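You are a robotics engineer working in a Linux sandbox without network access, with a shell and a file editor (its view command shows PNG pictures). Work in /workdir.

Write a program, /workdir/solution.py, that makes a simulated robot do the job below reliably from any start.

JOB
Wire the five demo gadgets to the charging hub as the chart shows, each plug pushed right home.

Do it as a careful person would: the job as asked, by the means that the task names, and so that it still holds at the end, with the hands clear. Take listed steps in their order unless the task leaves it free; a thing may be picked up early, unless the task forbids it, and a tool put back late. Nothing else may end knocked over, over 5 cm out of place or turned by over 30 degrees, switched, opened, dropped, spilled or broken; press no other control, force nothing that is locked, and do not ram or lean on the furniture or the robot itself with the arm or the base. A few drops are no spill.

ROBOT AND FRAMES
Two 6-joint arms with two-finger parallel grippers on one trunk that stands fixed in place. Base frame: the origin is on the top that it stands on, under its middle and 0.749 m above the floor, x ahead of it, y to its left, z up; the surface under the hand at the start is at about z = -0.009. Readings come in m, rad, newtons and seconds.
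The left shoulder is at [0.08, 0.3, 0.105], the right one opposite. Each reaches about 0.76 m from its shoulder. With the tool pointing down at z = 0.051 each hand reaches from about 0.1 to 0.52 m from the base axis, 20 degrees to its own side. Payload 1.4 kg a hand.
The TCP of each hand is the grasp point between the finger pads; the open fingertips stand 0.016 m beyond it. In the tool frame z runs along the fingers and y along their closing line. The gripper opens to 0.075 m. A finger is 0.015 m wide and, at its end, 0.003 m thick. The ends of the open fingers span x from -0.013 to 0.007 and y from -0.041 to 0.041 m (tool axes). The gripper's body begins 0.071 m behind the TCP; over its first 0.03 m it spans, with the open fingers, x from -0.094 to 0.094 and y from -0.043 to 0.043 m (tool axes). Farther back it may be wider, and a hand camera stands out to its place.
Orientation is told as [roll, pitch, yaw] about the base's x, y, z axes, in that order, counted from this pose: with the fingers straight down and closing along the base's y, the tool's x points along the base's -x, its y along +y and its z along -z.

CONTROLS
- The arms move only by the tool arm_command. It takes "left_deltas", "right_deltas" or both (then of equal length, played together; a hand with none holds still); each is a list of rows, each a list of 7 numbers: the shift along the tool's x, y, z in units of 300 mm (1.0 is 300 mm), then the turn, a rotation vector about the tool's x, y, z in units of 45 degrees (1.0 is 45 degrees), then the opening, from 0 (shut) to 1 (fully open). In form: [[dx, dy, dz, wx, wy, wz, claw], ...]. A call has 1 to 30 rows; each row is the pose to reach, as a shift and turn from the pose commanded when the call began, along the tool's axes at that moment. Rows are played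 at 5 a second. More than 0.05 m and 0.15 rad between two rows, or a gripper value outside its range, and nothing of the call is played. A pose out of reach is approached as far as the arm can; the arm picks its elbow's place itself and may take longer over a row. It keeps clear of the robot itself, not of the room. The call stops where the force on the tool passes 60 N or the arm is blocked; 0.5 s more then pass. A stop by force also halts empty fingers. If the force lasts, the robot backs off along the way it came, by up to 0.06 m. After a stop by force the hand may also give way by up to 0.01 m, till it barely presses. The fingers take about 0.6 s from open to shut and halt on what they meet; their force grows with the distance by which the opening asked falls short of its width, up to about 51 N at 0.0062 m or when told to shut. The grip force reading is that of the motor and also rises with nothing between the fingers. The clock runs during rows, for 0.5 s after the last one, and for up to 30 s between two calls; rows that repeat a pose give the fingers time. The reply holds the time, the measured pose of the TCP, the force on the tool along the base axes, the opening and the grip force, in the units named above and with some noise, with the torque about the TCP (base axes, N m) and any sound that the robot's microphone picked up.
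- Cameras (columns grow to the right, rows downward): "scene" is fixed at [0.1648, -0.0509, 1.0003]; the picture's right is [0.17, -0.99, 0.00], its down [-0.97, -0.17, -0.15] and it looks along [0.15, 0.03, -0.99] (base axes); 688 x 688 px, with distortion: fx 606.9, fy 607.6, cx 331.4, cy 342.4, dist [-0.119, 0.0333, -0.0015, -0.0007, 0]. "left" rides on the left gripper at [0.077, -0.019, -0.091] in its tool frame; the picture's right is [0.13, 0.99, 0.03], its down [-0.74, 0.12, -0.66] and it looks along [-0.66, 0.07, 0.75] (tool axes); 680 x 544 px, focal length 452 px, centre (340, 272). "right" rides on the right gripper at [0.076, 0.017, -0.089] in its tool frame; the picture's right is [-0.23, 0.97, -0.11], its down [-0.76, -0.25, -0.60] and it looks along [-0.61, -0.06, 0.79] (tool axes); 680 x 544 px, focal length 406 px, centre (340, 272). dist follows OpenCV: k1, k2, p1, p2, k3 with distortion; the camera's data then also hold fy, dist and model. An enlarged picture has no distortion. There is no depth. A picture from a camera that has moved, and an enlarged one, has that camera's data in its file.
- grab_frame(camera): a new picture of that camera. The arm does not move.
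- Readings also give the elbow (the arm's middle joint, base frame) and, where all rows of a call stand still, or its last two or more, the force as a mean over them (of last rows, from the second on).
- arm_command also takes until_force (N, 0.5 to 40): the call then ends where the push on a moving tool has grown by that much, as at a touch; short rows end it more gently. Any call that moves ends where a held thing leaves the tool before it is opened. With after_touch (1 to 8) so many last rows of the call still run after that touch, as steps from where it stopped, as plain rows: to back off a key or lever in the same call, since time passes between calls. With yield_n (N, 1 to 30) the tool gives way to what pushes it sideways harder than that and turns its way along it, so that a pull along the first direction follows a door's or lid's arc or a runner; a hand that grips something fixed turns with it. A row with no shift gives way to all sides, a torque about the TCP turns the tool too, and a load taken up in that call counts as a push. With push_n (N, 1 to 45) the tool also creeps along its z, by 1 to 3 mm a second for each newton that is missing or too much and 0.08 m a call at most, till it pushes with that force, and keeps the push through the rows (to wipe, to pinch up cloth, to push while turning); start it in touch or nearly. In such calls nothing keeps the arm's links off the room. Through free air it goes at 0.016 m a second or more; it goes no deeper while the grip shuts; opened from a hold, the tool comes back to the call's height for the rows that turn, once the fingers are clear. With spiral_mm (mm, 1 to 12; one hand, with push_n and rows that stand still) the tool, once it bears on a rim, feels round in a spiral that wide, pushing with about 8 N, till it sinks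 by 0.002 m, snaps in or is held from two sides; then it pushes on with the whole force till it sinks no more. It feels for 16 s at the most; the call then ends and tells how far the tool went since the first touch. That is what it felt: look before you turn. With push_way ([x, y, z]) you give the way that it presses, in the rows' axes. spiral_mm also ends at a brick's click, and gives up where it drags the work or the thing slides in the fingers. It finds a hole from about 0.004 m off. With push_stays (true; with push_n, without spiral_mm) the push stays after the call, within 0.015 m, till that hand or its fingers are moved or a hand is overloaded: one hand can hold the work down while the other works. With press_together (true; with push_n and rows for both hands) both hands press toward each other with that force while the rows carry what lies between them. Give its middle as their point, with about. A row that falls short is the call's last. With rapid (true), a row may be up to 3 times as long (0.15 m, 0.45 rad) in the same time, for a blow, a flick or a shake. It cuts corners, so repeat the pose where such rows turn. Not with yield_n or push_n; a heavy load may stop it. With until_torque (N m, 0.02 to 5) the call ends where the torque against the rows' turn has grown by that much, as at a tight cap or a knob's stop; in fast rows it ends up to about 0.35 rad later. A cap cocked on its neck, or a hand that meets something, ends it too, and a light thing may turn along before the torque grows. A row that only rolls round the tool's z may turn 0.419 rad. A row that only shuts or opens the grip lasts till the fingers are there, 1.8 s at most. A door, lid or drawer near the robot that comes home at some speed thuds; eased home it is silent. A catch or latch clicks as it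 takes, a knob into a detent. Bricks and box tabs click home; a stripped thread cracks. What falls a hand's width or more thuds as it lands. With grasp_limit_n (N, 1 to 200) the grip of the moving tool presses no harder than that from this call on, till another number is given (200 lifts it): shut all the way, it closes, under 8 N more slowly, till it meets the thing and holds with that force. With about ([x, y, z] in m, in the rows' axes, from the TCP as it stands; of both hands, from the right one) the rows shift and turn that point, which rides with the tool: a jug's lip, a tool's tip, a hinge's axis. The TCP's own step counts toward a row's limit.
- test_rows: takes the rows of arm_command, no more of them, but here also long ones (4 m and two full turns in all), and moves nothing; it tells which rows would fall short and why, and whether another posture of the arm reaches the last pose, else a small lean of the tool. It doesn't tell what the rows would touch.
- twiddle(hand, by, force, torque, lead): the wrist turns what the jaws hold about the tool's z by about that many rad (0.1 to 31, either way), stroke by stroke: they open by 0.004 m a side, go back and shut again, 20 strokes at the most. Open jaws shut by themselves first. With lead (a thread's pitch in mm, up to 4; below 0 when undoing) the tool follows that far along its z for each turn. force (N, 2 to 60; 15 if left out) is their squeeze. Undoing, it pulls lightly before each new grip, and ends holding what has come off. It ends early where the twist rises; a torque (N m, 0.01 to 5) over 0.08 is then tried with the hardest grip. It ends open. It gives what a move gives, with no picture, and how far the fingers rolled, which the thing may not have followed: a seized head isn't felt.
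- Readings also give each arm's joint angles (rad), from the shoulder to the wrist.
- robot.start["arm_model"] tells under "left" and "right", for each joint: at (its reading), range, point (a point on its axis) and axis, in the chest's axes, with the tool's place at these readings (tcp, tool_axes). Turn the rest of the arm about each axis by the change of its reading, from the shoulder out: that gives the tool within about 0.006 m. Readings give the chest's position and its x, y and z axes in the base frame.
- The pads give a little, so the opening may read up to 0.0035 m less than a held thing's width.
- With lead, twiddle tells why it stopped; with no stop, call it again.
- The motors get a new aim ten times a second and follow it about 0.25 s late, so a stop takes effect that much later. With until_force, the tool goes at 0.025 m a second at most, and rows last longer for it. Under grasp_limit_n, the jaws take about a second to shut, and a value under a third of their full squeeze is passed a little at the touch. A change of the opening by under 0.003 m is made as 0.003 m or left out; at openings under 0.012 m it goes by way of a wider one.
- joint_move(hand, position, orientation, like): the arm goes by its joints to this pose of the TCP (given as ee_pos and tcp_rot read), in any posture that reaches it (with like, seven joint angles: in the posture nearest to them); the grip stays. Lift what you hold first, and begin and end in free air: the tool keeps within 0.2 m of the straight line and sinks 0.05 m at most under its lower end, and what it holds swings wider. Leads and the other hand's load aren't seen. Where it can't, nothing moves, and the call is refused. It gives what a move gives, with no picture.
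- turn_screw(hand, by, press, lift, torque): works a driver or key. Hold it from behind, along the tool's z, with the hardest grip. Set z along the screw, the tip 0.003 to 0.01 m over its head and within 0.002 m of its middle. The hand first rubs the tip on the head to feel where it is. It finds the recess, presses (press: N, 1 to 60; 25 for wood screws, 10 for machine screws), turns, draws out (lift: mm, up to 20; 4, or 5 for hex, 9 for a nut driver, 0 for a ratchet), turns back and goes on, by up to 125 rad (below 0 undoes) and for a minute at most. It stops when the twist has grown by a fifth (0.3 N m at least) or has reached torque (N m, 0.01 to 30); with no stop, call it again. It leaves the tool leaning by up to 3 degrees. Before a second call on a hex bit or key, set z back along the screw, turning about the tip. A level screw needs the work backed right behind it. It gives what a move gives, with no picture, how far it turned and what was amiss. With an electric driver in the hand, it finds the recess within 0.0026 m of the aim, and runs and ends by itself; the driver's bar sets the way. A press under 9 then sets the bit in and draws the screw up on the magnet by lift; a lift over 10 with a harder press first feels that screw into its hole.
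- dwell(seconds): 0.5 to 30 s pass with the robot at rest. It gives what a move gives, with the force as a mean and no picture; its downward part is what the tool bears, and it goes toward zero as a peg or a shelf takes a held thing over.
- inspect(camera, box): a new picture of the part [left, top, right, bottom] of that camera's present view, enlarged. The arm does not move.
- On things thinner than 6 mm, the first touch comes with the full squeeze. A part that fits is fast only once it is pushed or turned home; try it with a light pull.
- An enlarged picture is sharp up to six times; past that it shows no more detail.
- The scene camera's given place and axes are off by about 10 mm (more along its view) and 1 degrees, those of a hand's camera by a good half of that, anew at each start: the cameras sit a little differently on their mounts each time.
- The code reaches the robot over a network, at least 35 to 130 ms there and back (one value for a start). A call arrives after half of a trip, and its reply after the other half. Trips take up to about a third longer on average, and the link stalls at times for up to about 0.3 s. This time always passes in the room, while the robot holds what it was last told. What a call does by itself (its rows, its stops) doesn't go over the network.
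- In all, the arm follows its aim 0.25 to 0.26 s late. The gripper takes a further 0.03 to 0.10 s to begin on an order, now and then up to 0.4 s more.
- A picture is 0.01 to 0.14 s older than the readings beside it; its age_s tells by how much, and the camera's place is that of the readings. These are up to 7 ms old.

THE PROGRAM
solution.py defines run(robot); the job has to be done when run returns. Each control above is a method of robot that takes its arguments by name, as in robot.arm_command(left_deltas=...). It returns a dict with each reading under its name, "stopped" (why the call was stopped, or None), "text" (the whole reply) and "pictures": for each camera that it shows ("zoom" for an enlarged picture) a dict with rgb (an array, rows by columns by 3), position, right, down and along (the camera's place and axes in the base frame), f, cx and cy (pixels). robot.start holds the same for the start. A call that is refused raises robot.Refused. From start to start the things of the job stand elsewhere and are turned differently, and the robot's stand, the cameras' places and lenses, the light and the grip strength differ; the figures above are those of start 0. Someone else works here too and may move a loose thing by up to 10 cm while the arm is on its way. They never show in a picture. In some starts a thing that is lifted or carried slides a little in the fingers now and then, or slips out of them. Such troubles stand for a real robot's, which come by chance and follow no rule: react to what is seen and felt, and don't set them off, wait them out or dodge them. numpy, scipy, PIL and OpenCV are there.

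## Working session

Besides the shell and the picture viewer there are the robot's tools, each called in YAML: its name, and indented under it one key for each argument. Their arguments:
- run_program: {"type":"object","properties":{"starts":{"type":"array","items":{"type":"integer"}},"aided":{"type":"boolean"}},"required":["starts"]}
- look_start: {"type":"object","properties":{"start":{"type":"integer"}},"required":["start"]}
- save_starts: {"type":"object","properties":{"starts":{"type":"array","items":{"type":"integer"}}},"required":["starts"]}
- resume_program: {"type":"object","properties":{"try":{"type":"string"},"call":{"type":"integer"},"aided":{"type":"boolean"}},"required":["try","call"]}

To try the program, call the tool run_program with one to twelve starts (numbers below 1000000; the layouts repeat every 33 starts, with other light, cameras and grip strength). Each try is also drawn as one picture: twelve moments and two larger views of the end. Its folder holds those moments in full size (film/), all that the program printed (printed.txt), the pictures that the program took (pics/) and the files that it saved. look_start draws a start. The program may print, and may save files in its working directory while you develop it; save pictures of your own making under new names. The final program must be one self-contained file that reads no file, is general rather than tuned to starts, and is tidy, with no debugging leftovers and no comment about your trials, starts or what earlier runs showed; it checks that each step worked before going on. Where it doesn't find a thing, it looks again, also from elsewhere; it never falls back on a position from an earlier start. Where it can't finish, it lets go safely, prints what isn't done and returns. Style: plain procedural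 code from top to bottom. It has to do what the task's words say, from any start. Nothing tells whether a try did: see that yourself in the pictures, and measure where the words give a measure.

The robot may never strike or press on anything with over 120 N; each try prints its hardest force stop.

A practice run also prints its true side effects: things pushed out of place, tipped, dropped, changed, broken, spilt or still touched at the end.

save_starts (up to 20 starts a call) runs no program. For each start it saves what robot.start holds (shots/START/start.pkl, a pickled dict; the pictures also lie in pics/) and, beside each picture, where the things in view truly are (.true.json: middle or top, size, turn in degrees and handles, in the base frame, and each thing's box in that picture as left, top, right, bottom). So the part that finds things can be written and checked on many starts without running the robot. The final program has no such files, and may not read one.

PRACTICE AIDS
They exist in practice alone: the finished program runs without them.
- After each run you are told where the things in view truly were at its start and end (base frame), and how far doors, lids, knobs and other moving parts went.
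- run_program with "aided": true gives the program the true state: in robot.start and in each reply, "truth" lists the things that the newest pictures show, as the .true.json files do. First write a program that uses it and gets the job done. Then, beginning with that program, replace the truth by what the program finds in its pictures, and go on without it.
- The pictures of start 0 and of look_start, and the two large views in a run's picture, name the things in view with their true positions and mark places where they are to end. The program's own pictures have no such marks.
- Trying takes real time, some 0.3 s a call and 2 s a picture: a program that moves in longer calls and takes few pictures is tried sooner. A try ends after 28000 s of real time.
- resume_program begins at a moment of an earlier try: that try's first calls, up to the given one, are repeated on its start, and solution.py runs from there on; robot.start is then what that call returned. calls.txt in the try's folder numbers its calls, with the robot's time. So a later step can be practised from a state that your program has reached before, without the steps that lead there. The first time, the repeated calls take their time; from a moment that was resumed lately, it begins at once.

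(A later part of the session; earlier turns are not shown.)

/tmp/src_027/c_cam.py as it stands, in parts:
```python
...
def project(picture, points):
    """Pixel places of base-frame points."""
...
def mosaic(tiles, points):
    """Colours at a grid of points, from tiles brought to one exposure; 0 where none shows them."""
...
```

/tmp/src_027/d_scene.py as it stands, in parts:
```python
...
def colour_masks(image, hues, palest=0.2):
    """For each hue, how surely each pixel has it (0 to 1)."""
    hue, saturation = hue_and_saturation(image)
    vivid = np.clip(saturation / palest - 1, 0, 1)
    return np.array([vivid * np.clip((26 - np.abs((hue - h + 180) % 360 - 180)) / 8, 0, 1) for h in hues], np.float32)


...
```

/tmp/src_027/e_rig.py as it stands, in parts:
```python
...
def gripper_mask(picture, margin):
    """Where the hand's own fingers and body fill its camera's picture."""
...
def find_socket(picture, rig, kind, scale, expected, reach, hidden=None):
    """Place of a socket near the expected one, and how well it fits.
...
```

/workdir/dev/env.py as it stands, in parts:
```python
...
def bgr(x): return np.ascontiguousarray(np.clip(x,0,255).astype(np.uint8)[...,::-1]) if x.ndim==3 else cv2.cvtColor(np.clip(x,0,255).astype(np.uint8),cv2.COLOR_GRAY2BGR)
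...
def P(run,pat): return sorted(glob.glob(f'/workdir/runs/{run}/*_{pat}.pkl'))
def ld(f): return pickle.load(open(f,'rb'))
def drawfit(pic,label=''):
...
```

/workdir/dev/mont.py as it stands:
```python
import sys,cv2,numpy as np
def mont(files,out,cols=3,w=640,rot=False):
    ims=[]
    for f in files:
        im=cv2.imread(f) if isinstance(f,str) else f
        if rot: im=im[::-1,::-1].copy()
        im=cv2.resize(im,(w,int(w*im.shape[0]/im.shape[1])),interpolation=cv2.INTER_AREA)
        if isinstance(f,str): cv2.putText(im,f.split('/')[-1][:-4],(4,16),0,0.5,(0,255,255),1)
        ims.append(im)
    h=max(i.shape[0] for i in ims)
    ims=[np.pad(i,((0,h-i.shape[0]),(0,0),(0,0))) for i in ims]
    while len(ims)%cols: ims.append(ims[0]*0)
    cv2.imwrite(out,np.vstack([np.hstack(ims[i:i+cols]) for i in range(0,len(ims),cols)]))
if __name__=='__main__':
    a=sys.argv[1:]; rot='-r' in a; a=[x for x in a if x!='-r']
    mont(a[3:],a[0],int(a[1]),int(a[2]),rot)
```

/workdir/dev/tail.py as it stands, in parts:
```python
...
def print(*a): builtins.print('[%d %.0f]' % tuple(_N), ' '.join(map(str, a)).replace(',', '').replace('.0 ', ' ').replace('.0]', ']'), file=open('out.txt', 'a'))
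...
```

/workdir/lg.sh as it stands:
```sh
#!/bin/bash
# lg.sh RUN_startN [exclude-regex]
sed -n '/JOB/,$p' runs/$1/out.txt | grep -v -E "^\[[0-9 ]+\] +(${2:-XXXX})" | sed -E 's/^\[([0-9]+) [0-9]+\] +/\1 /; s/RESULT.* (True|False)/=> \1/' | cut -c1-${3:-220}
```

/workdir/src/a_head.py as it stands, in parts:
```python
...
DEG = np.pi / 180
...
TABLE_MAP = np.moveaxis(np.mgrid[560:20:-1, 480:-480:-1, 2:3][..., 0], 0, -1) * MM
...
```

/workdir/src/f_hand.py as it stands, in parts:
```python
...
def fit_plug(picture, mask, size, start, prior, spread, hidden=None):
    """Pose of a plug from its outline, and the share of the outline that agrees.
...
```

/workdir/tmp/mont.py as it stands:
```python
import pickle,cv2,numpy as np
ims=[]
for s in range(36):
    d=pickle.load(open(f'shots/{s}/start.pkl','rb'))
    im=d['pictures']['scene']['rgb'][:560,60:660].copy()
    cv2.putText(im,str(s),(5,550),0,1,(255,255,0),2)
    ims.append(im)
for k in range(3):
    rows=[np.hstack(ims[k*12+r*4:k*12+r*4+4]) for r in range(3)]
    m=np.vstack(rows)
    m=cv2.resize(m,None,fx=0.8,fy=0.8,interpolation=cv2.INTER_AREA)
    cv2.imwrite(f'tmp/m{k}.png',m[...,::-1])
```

```bash
cd /workdir
for s in 2 17 31 5; do echo "== $s"; grep -E 'JOB|RESULT|pop|STOPPED' runs/028_start$s/out.txt | sed -E 's/^\[([0-9]+) [0-9]+\] +/\1 /; s/RESULT.* (True|False)/=> \1/' | awk '/=>/{printf " %s\n",$3; next} {printf "%s", substr($0,1,170)}'; done
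```

```text
== 2
36 JOB green large turn 1 ([345 18] 107 14.4 1.63) truth ([342 20 -3] 106 88) ('plug in' 'right' 0.92 [0 -29 0] None) True
74 JOB purple large turn 1 ([297 110] 45 14.6 1.67) truth ([292 113 -3] 45 90) ('plug in' 'right' 0 [0 -36 0] None) True
107 JOB red large turn 1 ([146 75] 97 15.2 1.68) truth ([139 77 -3] 97 90) ('plug in' 'right' 0 [0 -36 0] None) True
140 JOB blue large turn 1 ([275 -52] 123 14.9 1.66) truth ([271 -52 -3] 123 90) ('plug in' 'right' 0.3 [0 -29 0] None) True
193 JOB yellow large turn 1 ([361 88] 84 16 1.71) truth ([358 91 -3] 84 90) ('plug in' 'right' 0 [0 -36 0] None) True
231 JOB green round turn 1 ([282 -304] -63 10.2 1.55) truth ([278 -306 -2] 131 90) ('plug in' 'right' 0 [0 -43 0] None)270 STOPPED stopped in row 10 (right hand): the arm was blocked; the commanded pose is now the measure [412 -231 73] True
279 JOB red small turn 1 ([114 -260] -105 12 1.64) truth ([107 -261 -1] -104 83) ('tug' 'right' 2.88 [0 0 180] ([235 36] 176.0)) False
304 JOB purple small turn 1 ([125 -225] -101 12.4 1.66) truth ([120 -226 -3] -101 90) ('tug' 'right' 2.79 [31 -0 177] ([211 -204] 136.0)) False
329 JOB blue small turn 1 ([342 -290] -60 13 1.68) truth ([339 -291 -3] -60 90) ('plug in' 'right' 0 [0 -45 0] None) False
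371 JOB red small turn 2 ([253 -71] -73 12.7 1.69) truth ([248 -69 -3] -73 90) ('plug in' 'left' 0 [0 -45 0] None) True
463 JOB purple small turn 2 ([148 -278] -180 12.2 1.68) truth ([144 -281 5] -33 65) ('tug' 'right' 2.72 [0 0 180] ([249 -245] 136.0)) False
481 JOB blue small turn 2 ([340 -290] -60 13 1.68) truth ([336 -292 -3] -60 90) ('plug in' 'right' 0.8 [0 -45 0] None) False
524 JOB yellow round turn 1 ([200 -179] 176 11.2 1.6) truth ([195 -182 -1] 178 90) ('shift' 'right' 2.17 [31 -0 177] ([274 -44] 156.0)) False
560 JOB yellow round turn 2 ([198 -192] -172 11.1 1.69) truth ([194 -195 -1] -173 90) ('shift' 'right' 2.23 [31 -0 177] ([274 -44] 156.0)) False
585 JOB purple small turn 3 ([136 -234] -118 12.7 1.65) truth ([131 -235 -1] -114 80) ('tug' 'left' 2.73 [0 -38 0] ([222 -188] -44.0)) False
609 JOB blue small turn 3 ([337 -292] -62 12.9 1.66) truth ([333 -294 -3] -62 90) ('shift' 'right' 1.19 [0 -38 0] ([288 -269] -4.0)) False
644 JOB blue small turn 4 ([337 -292] -62 12.9 1.66) truth ([333 -294 -3] -62 90) ('plug in' 'right' 1.6 [0 -45 0] None) False
688 JOB purple small turn 4 ([251 -241] -38 12.4 1.64) truth ([245 -243 -3] -37 88) ('plug in' 'right' 0 [0 -45 0] None) False
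813 JOB blue small turn 5 ([327 -297] -68 12.7 1.67) truth ([323 -298 -3] -68 90) ('shift' 'right' 1.99 [0 -38 0] ([288 -269] -4.0)) False
== 17
39 JOB yellow large turn 1 ([348 171] 62 17.8 1.7) truth ([341 167 2] 62 90) ('plug in' 'right' 0.3 [0 -42 0] None) True
76 JOB red large turn 1 ([212 197] 44 16.7 1.69) truth ([206 194 2] 44 90) ('plug in' 'left' 0.48 [0 -36 0] None) True
107 JOB purple large turn 1 ([275 178] 150 15.7 1.67) truth ([270 175 2] 150 90) ('shift' 'left' 1.43 [31 -0 177] ([292 -20] -149.0)) False
131 JOB blue large turn 1 ([260 111] 63 16.8 1.69) truth ([254 108 2] 64 90) ('plug in' 'right' 0 [0 -36 0] None) True
164 JOB green large turn 1 ([338 31] 84 15.7 1.49) truth ([332 30 2] 85 90) ('tug' 'right' 2.47 [0 -20 0] ([233 -89] -9.0)) False
186 JOB green large turn 2 ([257 -141] -51 12.2 1.61) truth ([250 -138 6] 131 89) ('plug in' 'left' 0 [0 -36 0] None) False
196 JOB purple large turn 2 ([314 -14] 22 16 1.65) truth ([306 -15 4] 21 86) ('plug in' 'right' 0 [0 -36 0] None) True
232 JOB green large turn 3 ([285 -233] -92 12 1.62) truth ([250 -136 7] 133 89) ('shift' 'right' 1.46 [0 0 0] ([249 -117] -9.0)) False
269 JOB green large turn 4 ([289 -233] -95 11.9 1.63) truth ([250 -136 7] 134 88) ('shift' 'right' 1.97 [0 0 0] ([249 -117] -9.0)) False
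301 JOB green large turn 5 ([288 -232] -93 12 1.63) truth ([250 -136 7] 133 88) ('tug' 'right' 2.34 [31 -0 177] ([246 -106] 151.0)) False
324 JOB green large turn 6 ([299 -149] -5 9.8 1.54) truth ([230 -146 6] 107 90) ('plug in' 'right' 0 [0 -36 0] None) False
332 JOB green large turn 7 ([236 -150] -75 11.9 1.51) truth ([230 -146 6] 107 90) ('plug in' 'left' 0.8 [0 -36 0] None) False
340 JOB green round turn 1 ([236 -150] -75 11.9 1.51) truth ([292 -148 3] 175 90) ('shift' 'left' 1.19 [0 -38 0] ([282 -148] -9.0)) False
381 JOB blue small turn 1 ([234 -233] -77 13.5 1.67) truth ([228 -229 2] -77 90) ('plug in' 'left' 0 [0 -45 0] None) True
414 JOB red small turn 1 ([137 -183] -117 13.5 1.69) truth ([133 -179 2] -117 90) ('plug in' 'left' 0.54 [0 -45 0] None) True
447 JOB yellow round turn 1 ([173 -172] -123 11.9 1.69) truth ([169 -170 4] -124 89) ('plug in' 'left' 0 [0 -43 0] None) True
498 JOB purple small turn 1 ([329 -110] -65 17 1.55) truth ([322 -106 3] -62 89) ('tug' 'right' 2.48 [0 0 180] ([235 -144] 151.0)) False
521 JOB green round turn 2 ([307 -149] -28 10 1.52) truth ([299 -147 3] 151 90) ('plug in' 'right' 0 [0 -43 0] None) True
554 JOB purple small turn 2 ([274 -182] -62 13.4 1.64) truth ([267 -178 4] -62 84) ('shift' 'right' 1.09 [0 0 0] ([262 -169] -29.0)) False
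578 JOB purple small turn 3 ([262 -178] -50 13 1.66) truth ([254 -175 6] -50 77) ('plug in' 'right' 0.7 [0 -45 0] None) False
617 JOB purple small turn 4 ([263 -178] -49 13.1 1.66) truth ([255 -174 6] -50 77) ('shift' 'right' 1.14 [0 -20 0] ([277 -197] -9.0)) False
640 JOB purple small turn 5 ([245 -143] -9 12.9 1.65) truth ([236 -143 3] -8 90) ('plug in' 'right' 0 [0 -45 0] None) False
686 JOB purple small turn 6 ([289 -163] 5 12.9 1.66) truth ([280 -163 3] 5 90) ('plug in' 'right' 0.06 [0 -45 0] None) False
732 JOB purple small turn 7 ([297 -182] -7 12.7 1.66) truth ([288 -180 3] -7 90) ('plug in' 'right' 0.8 [0 -45 0] None) False
== 31
35 JOB green large turn 1 ([392 247] 88 15.4 1.68) truth ([380 251 -4] 89 90) ('tug' 'left' 3.07 [0 0 180] ([208 101] -161.0)) False
58 JOB blue large turn 1 ([312 82] 61 16 1.69) truth ([301 86 -4] 62 90) ('plug in' 'right' 0 [0 -36 0] None) True
93 JOB purple large turn 1 ([213 318] 98 15.3 1.68) truth ([202 323 -4] 98 90) ('shift' 'left' 1.35 [0 0 0] ([279 59] -1.0)) False
116 JOB yellow large turn 1 ([286 368] 90 17.2 1.69) truth ([275 372 -4] 91 90) ('plug in' 'left' 0.02 [0 -36 0] None) True
147 JOB red large turn 1 ([205 203] 75 16.4 1.7) truth ([194 207 -4] 75 90) ('plug in' 'right' 0.3 [0 -42 0] None) True
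186 JOB green large turn 2 ([340 185] 32 15.8 1.57) truth ([327 190 -3] 33 87) ('plug in' 'left' 0.17 [0 -36 0] None) True
232 JOB purple large turn 2 ([221 -28] -74 11.4 1.48) truth ([301 61 0] 47 78) ('plug in' 'left' 0.17 [0 -36 0] None) False
260 JOB purple large turn 3 ([221 -28] -74 11.4 1.48) truth ([301 61 0] 47 78) ('plug in' 'left' 0.97 [0 -36 0] None) False
288 JOB purple large turn 4 ([221 -28] -74 11.4 1.48) truth ([301 61 0] 47 78) ('shift' 'left' 1.27 [0 -20 0] ([320 -42] -1.0)) False
348 JOB purple large turn 5 ([299 66] 42 15.2 1.22) truth ([300 62 0] 45 78) ('plug in' 'right' 4.89 [0 -36 0] None) True
392 JOB purple small turn 1 ([192 -44] -99 8.6 1.49) truth ([182 -36 -1] -174 90) ('shift' 'left' 1.11 [0 -20 0] ([316 -67] -1.0)) False
435 JOB blue small turn 1 ([364 -220] -50 12.9 1.68) truth ([353 -213 -4] -48 90) ('plug in' 'right' 0 [0 -45 0] None) True
472 JOB yellow round turn 1 ([348 147] -115 10.6 1.26) truth ([323 46 -1] 102 90) ('tug' 'left' 2.56 [0 -20 0] ([258 159] -1.0)) False
493 JOB green round turn 1 ([276 -51] -22 11.6 1.47) truth ([264 -46 -2] -23 90) ('plug in' 'left' 0.05 [0 -43 0] None) True
536 JOB red small turn 1 ([223 -171] -103 13.3 1.7) truth ([215 -164 -4] -103 90) ('plug in' 'left' 0 [0 -45 0] None) True
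580 JOB purple small turn 2 ([148 -54] -141 13 1.66) truth ([140 -48 -3] 39 90) ('shift' 'left' 1.17 [0 -20 0] ([316 -67] -1.0)) False
605 JOB purple small turn 3 ([330 -89] -28 11.4 1.62) truth ([316 -82 -1] 152 90) ('plug in' 'right' 0 [0 -45 0] None) False
615 JOB purple small turn 4 ([330 -89] -28 11.4 1.62) truth ([316 -82 -1] 152 90) ('plug in' 'right' 0.8 [0 -45 0] None) False
656 JOB yellow round turn 2 ([318 39] -38 10.2 1.46) truth ([307 43 -2] 138 90) ('plug in' 'left' 1.73 [0 -43 0] None)690 heard: pop True
707 JOB purple small turn 5 ([322 -29] -112 13 1.61) truth ([311 -21 6] 80 52) ('shift' 'left' 2.16 [0 -20 0] ([316 -67] -1.0)) False
717 JOB purple small turn 6 ([322 -29] -112 13 1.61) truth ([311 -21 6] 80 52) ('shift' 'left' 2.94 [0 -20 0] ([316 -67] -1.0)) False
727 JOB purple small turn 7 ([322 -29] -112 13 1.61) truth ([311 -21 6] 80 52) ('shift' 'right' 3.26 [31 -0 177] ([305 -72] 139.0)) False
== 5
38 JOB green large turn 1 ([191 1] 137 14.6 1.65) truth ([180 9 2] 136 88) ('plug in' 'right' 0 [0 -36 0] None) True
68 JOB red large turn 1 ([150 -45] 74 15.4 1.69) truth ([138 -37 2] 74 90) ('plug in' 'right' 0 [0 -36 0] None) True
106 JOB purple large turn 1 ([320 57] 30 15.1 1.63) truth ([307 64 4] 29 77) ('plug in' 'right' 0.3 [0 -42 0] None) True
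167 JOB yellow large turn 1 ([227 75] 119 15.7 1.7) truth ([216 82 4] 116 80) ('plug in' 'right' 0.3 [0 -29 0] None) False
234 JOB blue large turn 1 ([208 28] 102 15.1 1.66) truth ([197 36 2] 102 90) ('plug in' 'right' 0 [0 -36 0] None) True
309 JOB yellow large turn 2 ([160 10] 72 16 1.71) truth ([147 17 4] 73 82) ('plug in' 'right' 0 [0 -36 0] None) False
348 JOB yellow large turn 3 ([160 10] 73 16.1 1.7) truth ([147 17 5] 75 81) ('plug in' 'right' 0.8 [0 -36 0] None) False
387 JOB yellow large turn 4 ([160 10] 73 16.1 1.7) truth ([147 17 5] 75 82) ('shift' 'right' 1.1 [0 -20 0] ([260 -6] -0.0)) False
411 JOB yellow large turn 5 ([259 4] 5 16.2 1.72) truth ([245 11 5] 8 83) ('plug in' 'left' 0 [0 -36 0] None) False
455 JOB yellow large turn 6 ([261 -0] 1 16.2 1.73) truth ([247 8 5] 4 83) ('plug in' 'right' 0 [0 -36 0] None) False
494 JOB yellow large turn 7 ([258 5] 6 16.3 1.7) truth ([244 12 5] 9 83) ('plug in' 'left' 0.8 [0 -36 0] None) False
539 JOB green round turn 1 ([328 -322] -48 11.1 1.58) truth ([312 -313 3] -48 90) ('plug in' 'right' 0.28 [0 -43 0] None)578 STOPPED stopped in row 11 (right hand): the arm was blocked; the commanded pose is now the measure [361 -187 61]583 STOPPED stopped in row 4 (right hand): the force on the tool passed its limit at 62 N (the reading [355 -185 59]635 STOPPED stopped in row 10 (right hand): the arm was blocked; the commanded pose is now the measure [360 -187 64] False
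652 JOB red small turn 1 ([235 -302] -56 13.2 1.68) truth ([220 -292 3] -56 90) ('plug in' 'right' 0.79 [0 -45 0] None) True
729 JOB purple small turn 1 ([233 -225] -88 8.3 1.53) truth ([221 -214 4] -89 90) ('shift' 'right' 1.26 [0 0 0] ([262 -233] 60.0)) False
764 JOB blue small turn 1 ([123 4] -163 13.2 1.65) truth ([113 14 2] 17 90) ('plug in' 'left' 0.63 [0 -45 0] None) True
798 JOB green round turn 2 ([256 -89] -125 11 1.55) truth ([244 -79 9] 52 65) ('shift' 'left' 1.62 [0 -20 0] ([208 -31] -0.0)) False
```

```bash
cd /workdir && ./lg.sh 028_start2 'lean' 260 | awk '$1>=329 && $1<=371 || $1>=524 && $1<=560 || $1>=688'
```

```text
329 JOB blue small turn 1 ([342 -290] -60 13 1.68) truth ([339 -291 -3] -60 90) ('plug in' 'right' 0 [0 -45 0] None)
331 spot [3 -3 -5] [1 0 1] 0.81 0.66
333 refit [-2.6 -0.3 1.2] [-0.5 0.1 -0.1] 0.88
339 lower [3 1.4 24.5] [24.5 18 12.4 6.2 2.6 -0.3] [0.6 -0.2 -0.3] 10.1
341 held poor 0.0
344 refit [1.3 -0.5 -0.2] [-0 0.1 -0.4] 0.73
350 lower [3.9 0.9 23.8] [23.8 17.1 14.6 8.3 3.2 -0.4] [0.2 -0 -0.4] 9.8
352 held poor 0.0
355 refit [0.2 -1 -0.1] [-0.1 -0.1 0.1] 0.74
361 lower [3.7 0.5 22.5] [22.5 17.4 13.6 8.2 3.1 -0.5] [-0.7 -0.2 -0.5] 9.6
363 held poor 0.0
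366 => False
371 JOB red small turn 2 ([253 -71] -73 12.7 1.69) truth ([248 -69 -3] -73 90) ('plug in' 'left' 0 [0 -45 0] None)
524 JOB yellow round turn 1 ([200 -179] 176 11.2 1.6) truth ([195 -182 -1] 178 90) ('shift' 'right' 2.17 [31 -0 177] ([274 -44] 156.0))
526 spot [-3 -2 -9] [-8 -1 3] 0.63 0.74
528 refit [-1.9 0.3 3.9] [-5.2 -1.5 -0.2] 0.56
533 lower [3.6 1.5 20.8] [20.8 15.4 10.5 4.7 4.6] [-0.5 0.1 4.6] 8.1
534 gap 12.2
538 refit [-6 7.3 -3.7] [4.5 2.1 5.4] 0.62
544 lower [1.6 2.3 24.6] [24.6 18.7 13.8 10.9 9.8 9] [-0.6 -0.8 9] 17.4
545 gap 11.0
549 refit [1.2 5.3 2.5] [1.5 -0.7 5] 0.63
550 lower [5.5 3.8 27] [27] [5.5 3.8 27] 7.2
551 gap 0.0
555 => False
560 JOB yellow round turn 2 ([198 -192] -172 11.1 1.69) truth ([194 -195 -1] -173 90) ('shift' 'right' 2.23 [31 -0 177] ([274 -44] 156.0))
688 JOB purple small turn 4 ([251 -241] -38 12.4 1.64) truth ([245 -243 -3] -37 88) ('plug in' 'right' 0 [0 -45 0] None)
690 spot [-3 -4 -5] [1 2 2] 0.88 0.65
692 refit [-2 0.4 1.5] [-0.8 0.1 0] 0.89
698 lower [3.2 0.6 22] [22 14.3 9.5 3.1 0.6 -2.1] [0.7 1 -2.1] 7.6
700 held [-2.6 3 -7.3] [-0.3 -43.7 -1.6] 0.36 gap 12.2 1.001
703 refit [0.6 2.6 1.3] [0.2 4.1 -1.8] 0.42
709 lower [2.7 -1.9 19.2] [19.2 16.5 9.7 5.3 1 -1.4] [0 0.1 -1.4] 8.7
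711 held [-10.3 2.2 -7.9] [4 -49.1 0.1] 0.45 gap 12.2 0.999
714 held [-9.1 0.1 -8] [3 -49.6 1.2] 0.47 gap 12.2 0.998
715 socket [0.6 -3.6 1.6] 0.42
718 held [-9.7 0.2 -8] [2.8 -49.6 1] 0.51 gap 12.2 0.998
719 socket [-3.1 -0.1 3.1] 1.0
724 sight [-1.8 0.5 6.1] [-0.4 -0.8 6.4] [0.1 -0.6 4.5] [-0.1 0.6 1.9] [0.3 0.4 0.5]
725 close [-0 -1.2 -0.7] 0.81
730 poke [0.1 -1.2 1.7] [0 -0.2 1.3] [0.3 0.6 0.9] [0 0.2 0.9] [-0.2 -0.8 0.1]
732 push missed (14 2.4 -0.4 2.5) (2 0.6 0.3 -0.1) 
737 held [-9.3 -0.1 -8.1] [1.3 -49.5 1.6] 0.46 gap 12.2 0.997
738 socket [28.4 9.8 -19.7] 0.39
741 held [-9.6 -0 -8.1] [1.6 -49.4 0.8] 0.51 gap 12.2 0.997
742 socket [-2.8 -0 3.4] 1.0
744 sight [-2.1 1.4 -4.4] [-0.2 -0.4 0.4]
745 close [0 -1.1 -1] 0.78
747 poke [0.6 -0.1 0.8] [0.2 -0.1 0.3]
749 push missed (14 3.2 -0.4 2.6) (2 1.2 0 0.2) 
752 poke [0.3 -0.6 -0.7] [-0.1 0.1 -0.5]
754 push missed (14 3.3 0.3 1.8) (2 1.4 -0.7 -0.4) 
756 pulled -21.0
759 poke [0.5 -0.1 1.5] [0.5 0.3 1.4] [0.3 -0 -0.1]
761 push missed (14 3.4 -0.1 2.5) (2 1.6 -0.1 -0.0) 
763 pulled -19.7
767 held [-11.5 0.1 -7.9] [0.3 -48.1 0.5] 0.43 gap 12.2 0.997
768 socket [28.9 -1.5 -1.5] 0.44
771 held [-8.1 -0.6 -8.1] [0.7 -48.7 0.4] 0.49 gap 12.2 0.998
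772 socket [-2.7 0.1 3] 1.0
774 sight [-3.7 -0.1 -5.7] [-0.3 -1 0.5]
775 close [0 5.9 -0.4] 0.5
779 poke [0.1 1 -0.7] [0.1 1.4 0.7] [-0.2 0.6 0.7] [0.1 -0.4 0.6]
781 push missed (14 3.2 -0.3 2.1) (2 1.6 -1 -0.0) 
783 pulled -19.8
786 poke [0.6 -0.5 -0.5] [0.3 0.5 1.3] [0.7 0.2 0.5]
788 push missed (14 3.4 -0.5 2.8) (2 1.2 -1.5 0.1) 
794 poke [0.1 -0.8 1.1] [-0.1 0 -1.1] [0.5 -0.5 1.5] [-0 -0.3 -1.7] [0.2 0 0.5]
796 push missed (14 2.9 -0.1 2.8) (2 0.6 -0.7 0.1) 
806 lower [0.9 -0.4 42.7] [42.7 38.3 32.5 26.8 20.1 17.2 16.9] [4.2 -0.4 16.9] 18.5
808 => False
813 JOB blue small turn 5 ([327 -297] -68 12.7 1.67) truth ([323 -298 -3] -68 90) ('shift' 'right' 1.99 [0 -38 0] ([288 -269] -4.0))
815 spot [5 -4 -7] [0 -1 2] 0.84 0.64
817 refit [-4 -0.1 2.8] [0.3 1.7 -0.4] 0.89
821 lower [2.6 -2.9 22.1] [22.1 17.7 13.3 7.9] [2.1 0.7 7.9] 13.2
822 gap 0.0
826 refit [1 -0.6 0.1] [0.1 0 -0.2] 0.89
833 lower [3.9 0.7 24.8] [24.8 18.7 15.9 10.2 3.9 0.8 -1.5] [0.1 0.3 -1.5] 12.9
842 lower [0.5 -0 43.3] [43.3 39.7 32.7 26.9 21.3 17.2 17] [5.9 1.5 17] 18.7
844 => False
849 LIMIT
```

```bash
cd /workdir && cat > dev/v.py <<'E'
"""v.py RUN n1 n2 ... : redo and draw the dumps with these call numbers"""
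exec(open('/workdir/dev/env.py').read())
def redo(f):
    tag=f.split('_')[-1][:-4]; d=ld(f); lab=f.split('/')[-1][:-4].lstrip('0')
    if tag in('held','refit'):
        pic,hue,size,start=d
        sp=np.r_[0.005,0.002,0.004,np.array([3,8,3])*DEG] if tag=='held' else np.r_[0.006,0.006,0.006,np.array([4,3,4])*DEG]
        a=fit_plug(pic,colour_masks(pic['rgb'],[hue],0.13)[0],size,start,start,sp,gripper_mask(pic,0.001))[2]; lab+=' %.2f'%a
    elif tag=='first':
        pic,rig,kind,sc,e=d; lab+=' %.2f'%find_socket(pic,rig,kind,sc,e,0.017)[1]
    elif tag=='table':
        return bgr(mosaic(d['tiles'],TABLE_MAP)[:544,140:820])
    else: pic=d if isinstance(d,dict) else d[0]
    return drawfit(pic,lab)
if __name__=='__main__':
    ims=[]
    for a in sys.argv[1:]:
        if 'start' in a: run=a; continue
        if a[0]=='c': cols=int(a[1:]); continue
        for f in sorted(glob.glob('/workdir/runs/%s/%04d_*.pkl'%(run,int(a)))): ims.append(cv2.resize(redo(f),(680,544)))
    cols=globals().get('cols',min(len(ims),3)); w=min(680,1500//cols)
    ims=[cv2.resize(i,(w,w*4//5),interpolation=cv2.INTER_AREA) for i in ims]; ims+=[ims[0]*0]*(-len(ims)%cols)
    cv2.imwrite('/tmp/v.png',np.vstack([np.hstack(ims[i:i+cols]) for i in range(0,len(ims),cols)]))
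E
python3 dev/v.py 028_start2 333 341 700 711 715 725 745 771 775
```

```text
(no output)
```

View /tmp/v.png

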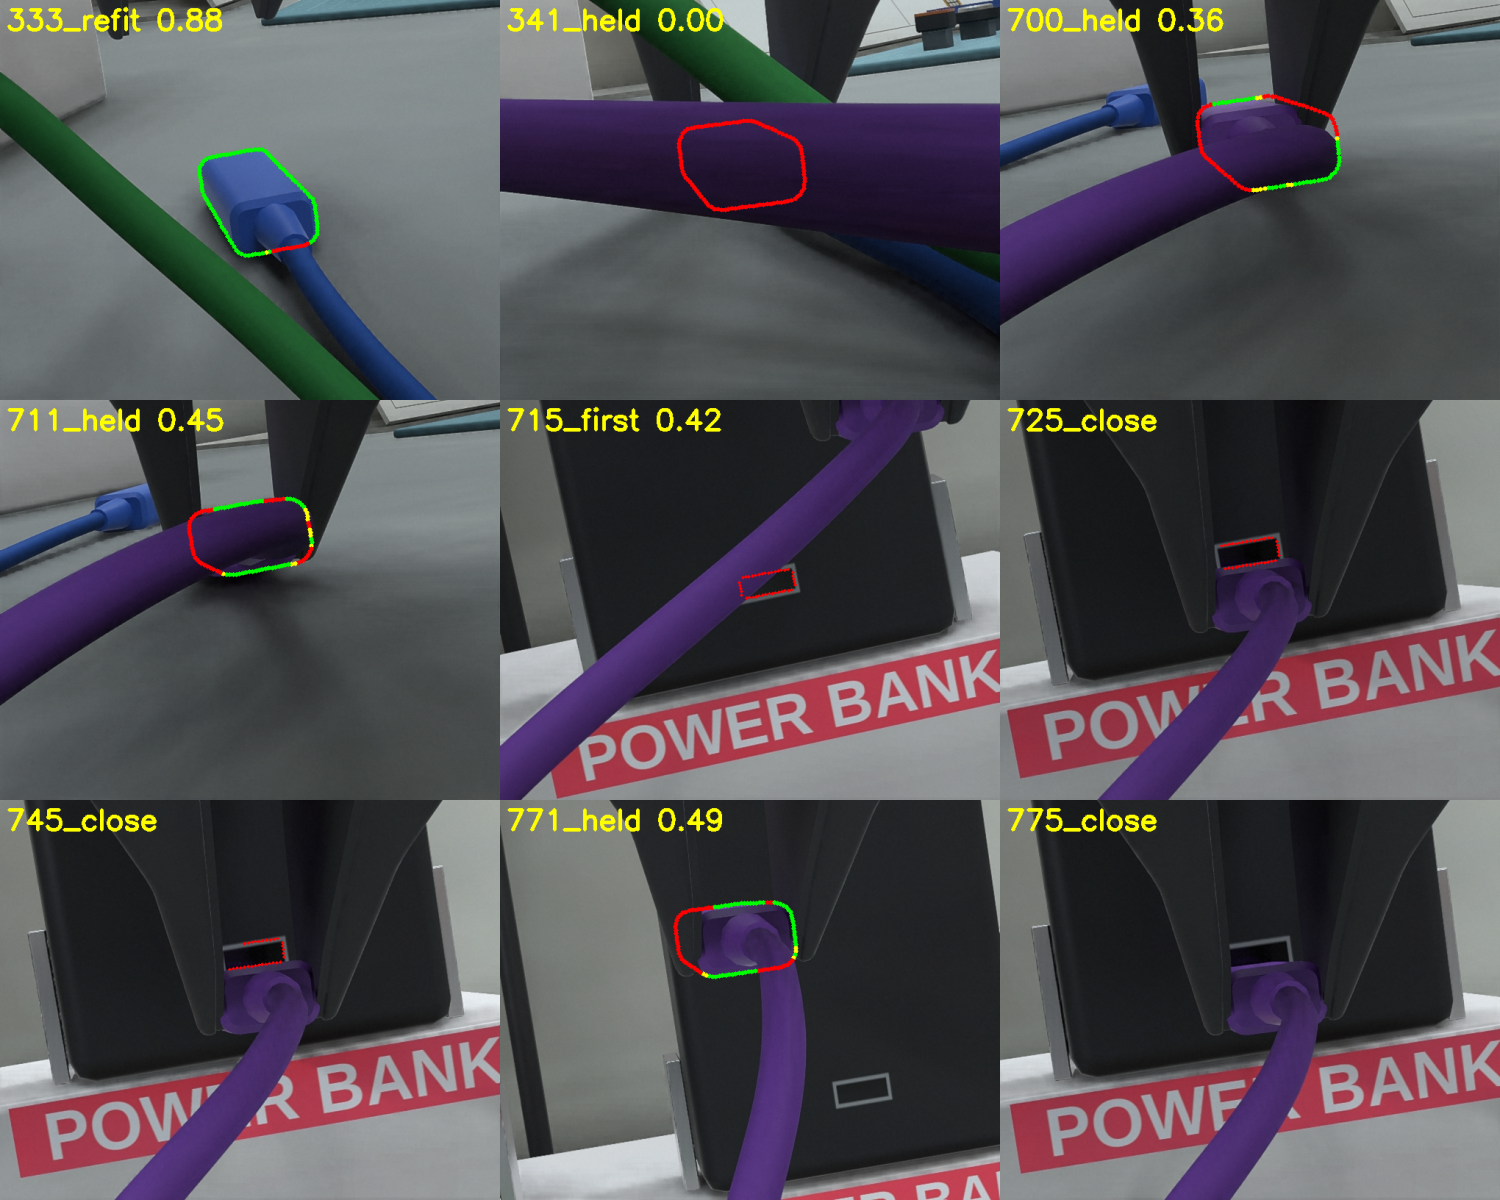

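```bash
cd /workdir && cat > /tmp/a.py <<'E'
exec(open('/workdir/dev/env.py').read())
ims=[]
fs=[glob.glob(f'runs/028_start2/0{n}_held.pkl')[0] for n in (718,771)]+P('028_start17','held')[-2:-1]+[f for f in P('028_start31','held') if 435<int(f.split('/')[-1][:4])<472][-1:]
for f in fs:
    pic,hue,size,start=ld(f)
    c=project(pic,start[0]).astype(int)
    im=bgr(pic['rgb'].astype(float)*1.7)[c[1]-100:c[1]+100,c[0]-120:c[0]+120][::-1,::-1]
    ims.append(cv2.resize(im,None,fx=3,fy=3,interpolation=cv2.INTER_CUBIC)); print(f)
cv2.imwrite('/tmp/v.png',np.vstack([np.hstack(ims[:2]),np.hstack(ims[2:])]))
E
python3 /tmp/a.py;  ./lg.sh 028_start17 'lean|lower' 260 | awk '$1>=640'
```

```text
runs/028_start2/0718_held.pkl
runs/028_start2/0771_held.pkl
/workdir/runs/028_start17/0755_held.pkl
/workdir/runs/028_start31/0450_held.pkl
640 JOB purple small turn 5 ([245 -143] -9 12.9 1.65) truth ([236 -143 3] -8 90) ('plug in' 'right' 0 [0 -45 0] None)
642 spot [-8 11 2] [19 -1 -1] 0.88 0.62
644 refit [-5.7 -0.6 1.8] [0.7 0.7 -0] 0.86
652 held [-4.6 -1.3 -6] [-4.4 -46.9 0.6] 0.43 gap 12 1.002
655 refit [6.1 -1.1 -0.1] [4.4 -0.5 -1.6] 0.84
663 held [-2.4 -1.4 -6.8] [-3 -46.8 -2.8] 0.5 gap 12.4 1.006
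666 refit [5.9 -0.7 0.2] [6.9 -0.3 -3.4] 0.82
674 held [-3.3 -1.1 -6.4] [-4.4 -47.2 -0.9] 0.44 gap 12.4 1.009
682 => False
683 PARK OFF [-11.2 -5.3 -13.3]
686 JOB purple small turn 6 ([289 -163] 5 12.9 1.66) truth ([280 -163 3] 5 90) ('plug in' 'right' 0.06 [0 -45 0] None)
688 spot [-1 11 3] [14 -2 -2] 0.88 0.68
690 refit [-4.7 0.1 4] [0.6 0.3 0.2] 0.85
697 held [-4.9 -0.5 -7] [-2.9 -47.3 0.7] 0.46 gap 12 1.009
700 refit [4.1 0.3 -0] [1.8 0.1 -0.7] 0.85
708 held [-4.5 -0.6 -6.9] [-2.6 -47.6 0] 0.47 gap 12 1.01
711 refit [5 -0.1 -0.5] [2.3 -0 -0.7] 0.84
720 held [-3.2 -0.6 -6.9] [-2.6 -47.6 0.5] 0.46 gap 12 1.01
728 => False
729 PARK OFF [-7.8 -3.2 -16.9]
732 JOB purple small turn 7 ([297 -182] -7 12.7 1.66) truth ([288 -180 3] -7 90) ('plug in' 'right' 0.8 [0 -45 0] None)
734 spot [-2 10 2] [14 -2 -2] 0.89 0.69
736 refit [-5.2 -0.6 4.2] [1 0.8 -0] 0.86
743 held [-4.8 -0.6 -7.2] [-2.1 -47.2 0.6] 0.46 gap 12 1.011
746 refit [5.3 1 -0.8] [2.5 -0.1 -1.2] 0.83
755 held [-3.8 -0.2 -7] [-0.9 -47.3 0.4] 0.46 gap 12 1.011
758 refit [3.8 1.7 -0.7] [2.9 -0.2 0.4] 0.84
767 held [-3.7 -0.4 -7.1] [-1.4 -47.4 1.2] 0.5 gap 12.4 1.012
776 => False
777 PARK OFF [-7.2 -5 -12.3]
780 Not plugged in: the hub end of lead 3.
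780 Not plugged in: the gadget end of lead 5.
```

View /tmp/v.png

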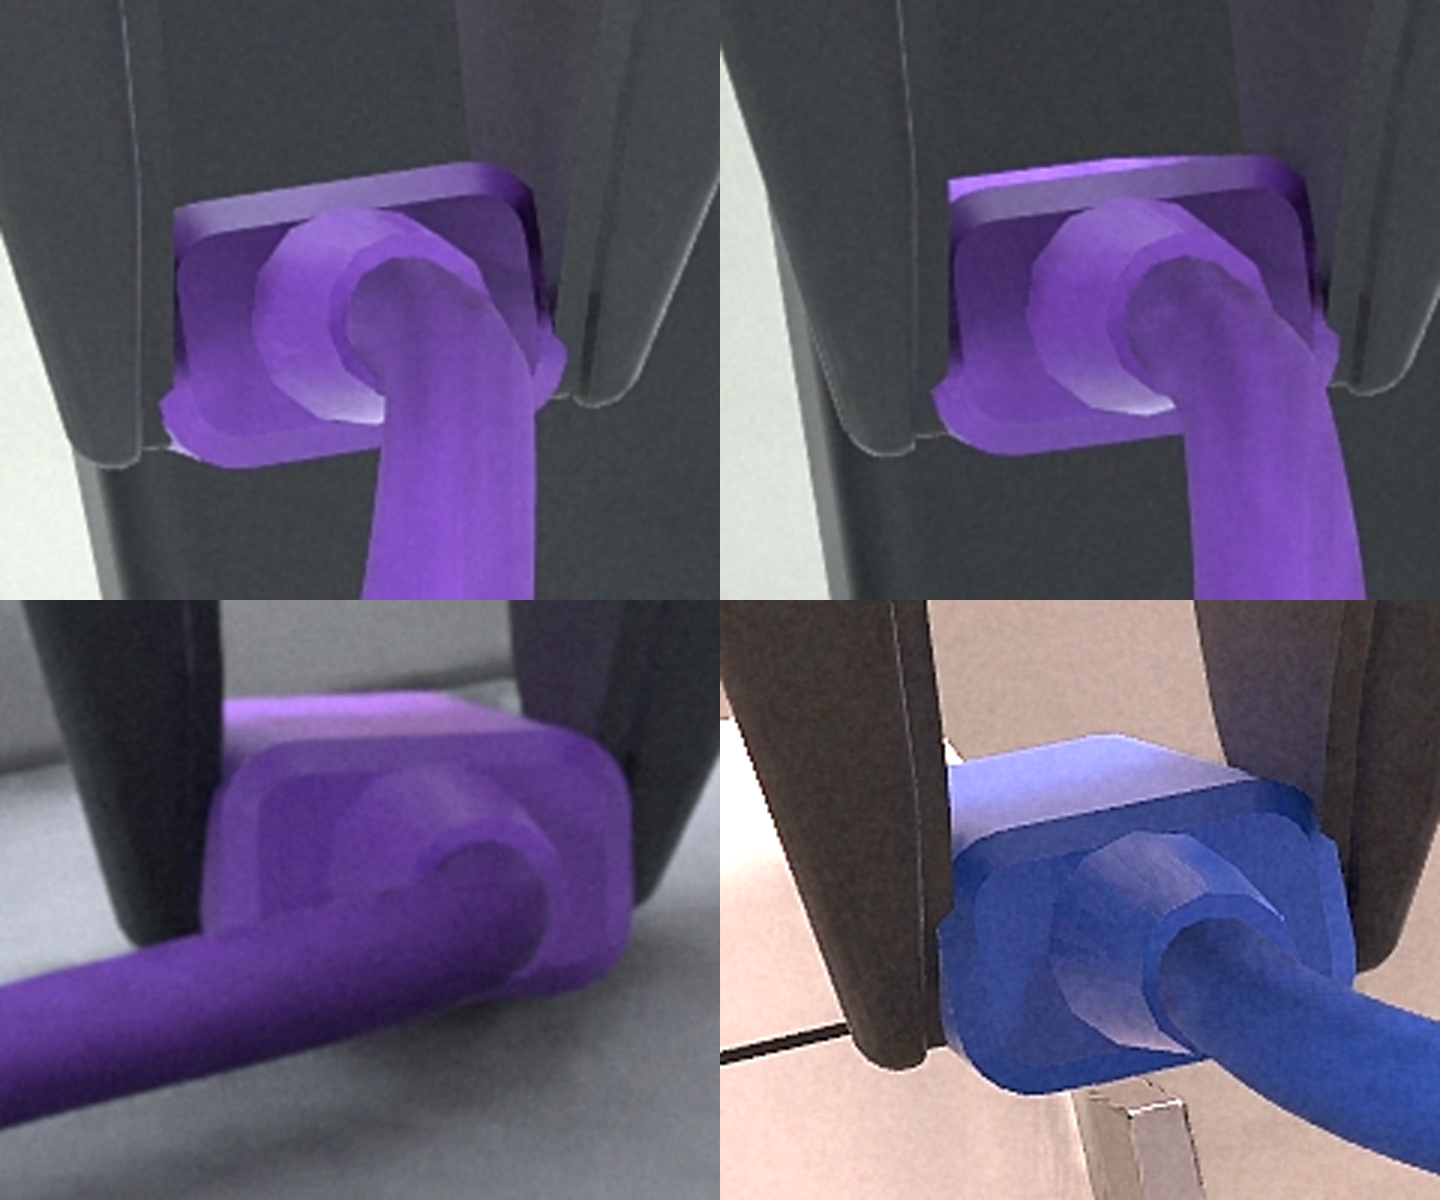

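```bash
cd /workdir && cat > dev/sum.py <<'E'
import re,sys
for run in sys.argv[1:]:
    print('==',run)
    L=[re.sub(r'^\[(\d+) \d+\] +',r'\1 ',l.rstrip()) for l in open(f'/workdir/runs/{run}/out.txt')]
    s=None
    for l in L:
        w=l.split()
        if len(w)<2: continue
        if w[1]=='JOB':
            m=re.search(r"\('(plug in|shift|tug|\w+)' '(\w)",l); s=f"{w[0]} {w[2][:3]} {w[3][:2]} {m and m[1][:4]} {m and m[2]}:"
        elif s is None: continue
        elif w[1]=='RESULT': print(s,w[-1][0]); s=None
        elif w[1]=='held':
            n=re.findall(r'-?[\d.]+',l)
            s+=' poor' if 'poor' in l else f" h{float(n[1]):.0f},{float(n[3]):.0f},{-float(n[5]):.0f}"
        elif w[1]=='gap': s+=' gap'+w[-1]
        elif w[1]=='lean': s+=' |'
        elif w[1]=='socket' and float(w[-1])<0.75: s+=' nosock'
        elif w[1]=='close' and float(w[-1])<0.62: s+=' noclose'
        elif w[1]=='push': s+=' '+w[2].upper()+re.findall(r'\((\d+) ',l)[-2]
        elif w[1]=='no': s+=' nospot'
        elif w[1]=='spot' and float(w[-2])<0.75: s+=f' spot{w[-2]}/{w[-1]}'
        elif w[1]=='refit' and float(w[-1])<0.7: s+=f' refit{w[-1]}'
        elif w[1] in('STOPPED','OUT','TIGHT') or 'pop' in l or 'thud' in l: s+=' '+(w[1] if w[1]!='heard:' else w[2])
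E
python3 dev/sum.py 028_start{2,17,31,5} | grep -E '==|plug'
```

```text
== 028_start2
36 gre la plug r: h-4,-7,30 | h-2,-8,30 HOME19 T
74 pur la plug r: h-4,-7,36 | h-5,-7,36 HOME19 T
107 red la plug r: h-3,-6,36 | h-3,-6,36 HOME19 T
140 blu la plug r: poor h-4,-9,39 h-6,-7,36 | h-1,-7,28 noclose HOME19 T
193 yel la plug r: h-3,-7,36 | h-3,-7,36 HOME19 T
231 gre ro plug r: spot0.66/0.34 refit0.69 h-2,-9,44 h-5,-8,44 | h-6,-8,43 STOPPED HOME19 T
329 blu sm plug r: poor poor poor F
371 red sm plug l: h-6,-7,46 | h-7,-7,46 MISSED14 | h-7,-7,44 MISSED14 MISSED14 MISSED14 | h-7,-7,42 MISSED14 MISSED14 HOME19 T
481 blu sm plug r: poor poor poor F
644 blu sm plug r: poor poor poor F
688 pur sm plug r: h-3,-7,44 refit0.42 h-10,-8,49 | h-9,-8,50 nosock | h-10,-8,50 MISSED14 | h-9,-8,50 nosock | h-10,-8,49 MISSED14 MISSED14 MISSED14 | h-12,-8,48 nosock | h-8,-8,49 noclose MISSED14 MISSED14 MISSED14 F
== 028_start17
39 yel la plug r: h-2,-7,43 | h-2,-7,43 HOME19 T
76 red la plug l: h-4,-6,36 | h-4,-6,36 HOME19 T
131 blu la plug r: h-2,-7,36 | h-2,-7,36 HOME19 T
186 gre la plug l: spot0.49/0.57 refit0.0 F
196 pur la plug r: h-3,-5,36 | h-3,-6,35 HOME19 T
324 gre la plug r: spot0.38/0.85 F
332 gre la plug l: spot0.2/0.53 F
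381 blu sm plug l: h-6,-4,46 | h-6,-4,46 HOME19 T
414 red sm plug l: h-7,-7,45 | h-7,-7,45 HOME19 T
447 yel ro plug l: h3,-8,43 h-8,-7,41 | h-4,-9,43 HOME19 T
521 gre ro plug r: h-4,-8,44 | h-5,-8,44 HOME19 T
578 pur sm plug r: poor poor poor F
640 pur sm plug r: h-5,-6,47 h-2,-7,47 h-3,-6,47 F
686 pur sm plug r: h-5,-7,47 h-4,-7,48 h-3,-7,48 F
732 pur sm plug r: h-5,-7,47 h-4,-7,47 h-4,-7,47 F
== 028_start31
58 blu la plug r: h-5,-7,36 | h-5,-7,36 HOME19 T
116 yel la plug l: h-5,-7,35 | h-5,-7,36 HOME19 T
147 red la plug r: h-5,-6,43 | h-5,-6,43 HOME19 T
186 gre la plug l: h-4,-6,36 | h-4,-6,36 HOME14 T
232 pur la plug l: spot0.68/0.55 refit0.13 F
260 pur la plug l: spot0.7/0.6 refit0.12 F
348 pur la plug r: spot0.73/0.58 h-2,-3,45 refit0.65 h-3,-6,44 | h-3,-6,44 HOME14 T
435 blu sm plug r: h-9,-7,46 | h-10,-7,45 HOME14 T
493 gre ro plug l: h-12,-5,38 h-8,-7,43 | h-8,-7,44 HOME19 T
536 red sm plug l: h-8,-7,45 | h-8,-7,45 MISSED14 | h-8,-7,44 HOME19 T
605 pur sm plug r: spot0.31/0.74 refit0.17 F
615 pur sm plug r: spot0.28/0.7 refit0.33 gap7.7 refit0.31 gap7.6 refit0.3 gap7.8 F
656 yel ro plug l: spot0.72/0.73 h-2,-6,45 h-6,-9,43 | poor | h-5,-9,44 pop noclose HOME19 T
== 028_start5
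38 gre la plug r: h-5,-7,36 | h-5,-7,36 HOME19 T
68 red la plug r: h-5,-7,36 | h-5,-7,36 HOME19 T
106 pur la plug r: poor h-4,-6,51 | h-3,-6,51 nosock | h-4,-6,51 noclose MISSED14 | h-4,-6,46 HOME19 T
167 yel la plug r: h-5,-9,33 | h-5,-9,33 nosock | h-5,-9,33 noclose STUCK19 | poor nosock | poor nosock | poor nosock F
234 blu la plug r: h-4,-7,37 | h-4,-7,37 noclose MISSED14 | h-4,-7,36 STUCK19 | h-4,-7,42 HOME19 T
309 yel la plug r: poor poor poor F
348 yel la plug r: poor h-4,-6,41 poor F
411 yel la plug l: h-5,-7,36 h-4,-5,36 h-4,-6,36 F
455 yel la plug r: h-4,-6,38 h-2,-10,37 | h-4,-8,36 F
494 yel la plug l: h-4,-5,36 h-5,-6,36 h-4,-7,36 F
539 gre ro plug r: h-12,-7,44 h-4,-9,44 | h-3,-9,44 STOPPED STUCK19 STOPPED | h-2,-11,42 noclose MISSED19 MISSED14 MISSED14 | h-2,-9,49 MISSED14 STOPPED STUCK19 F
652 red sm plug r: refit0.62 poor gap0.0 h-7,-5,45 | h-7,-5,45 noclose MISSED14 | h-7,-5,46 HOME19 T
764 blu sm plug l: h-7,-7,46 | h-6,-7,46 HOME19 T
```

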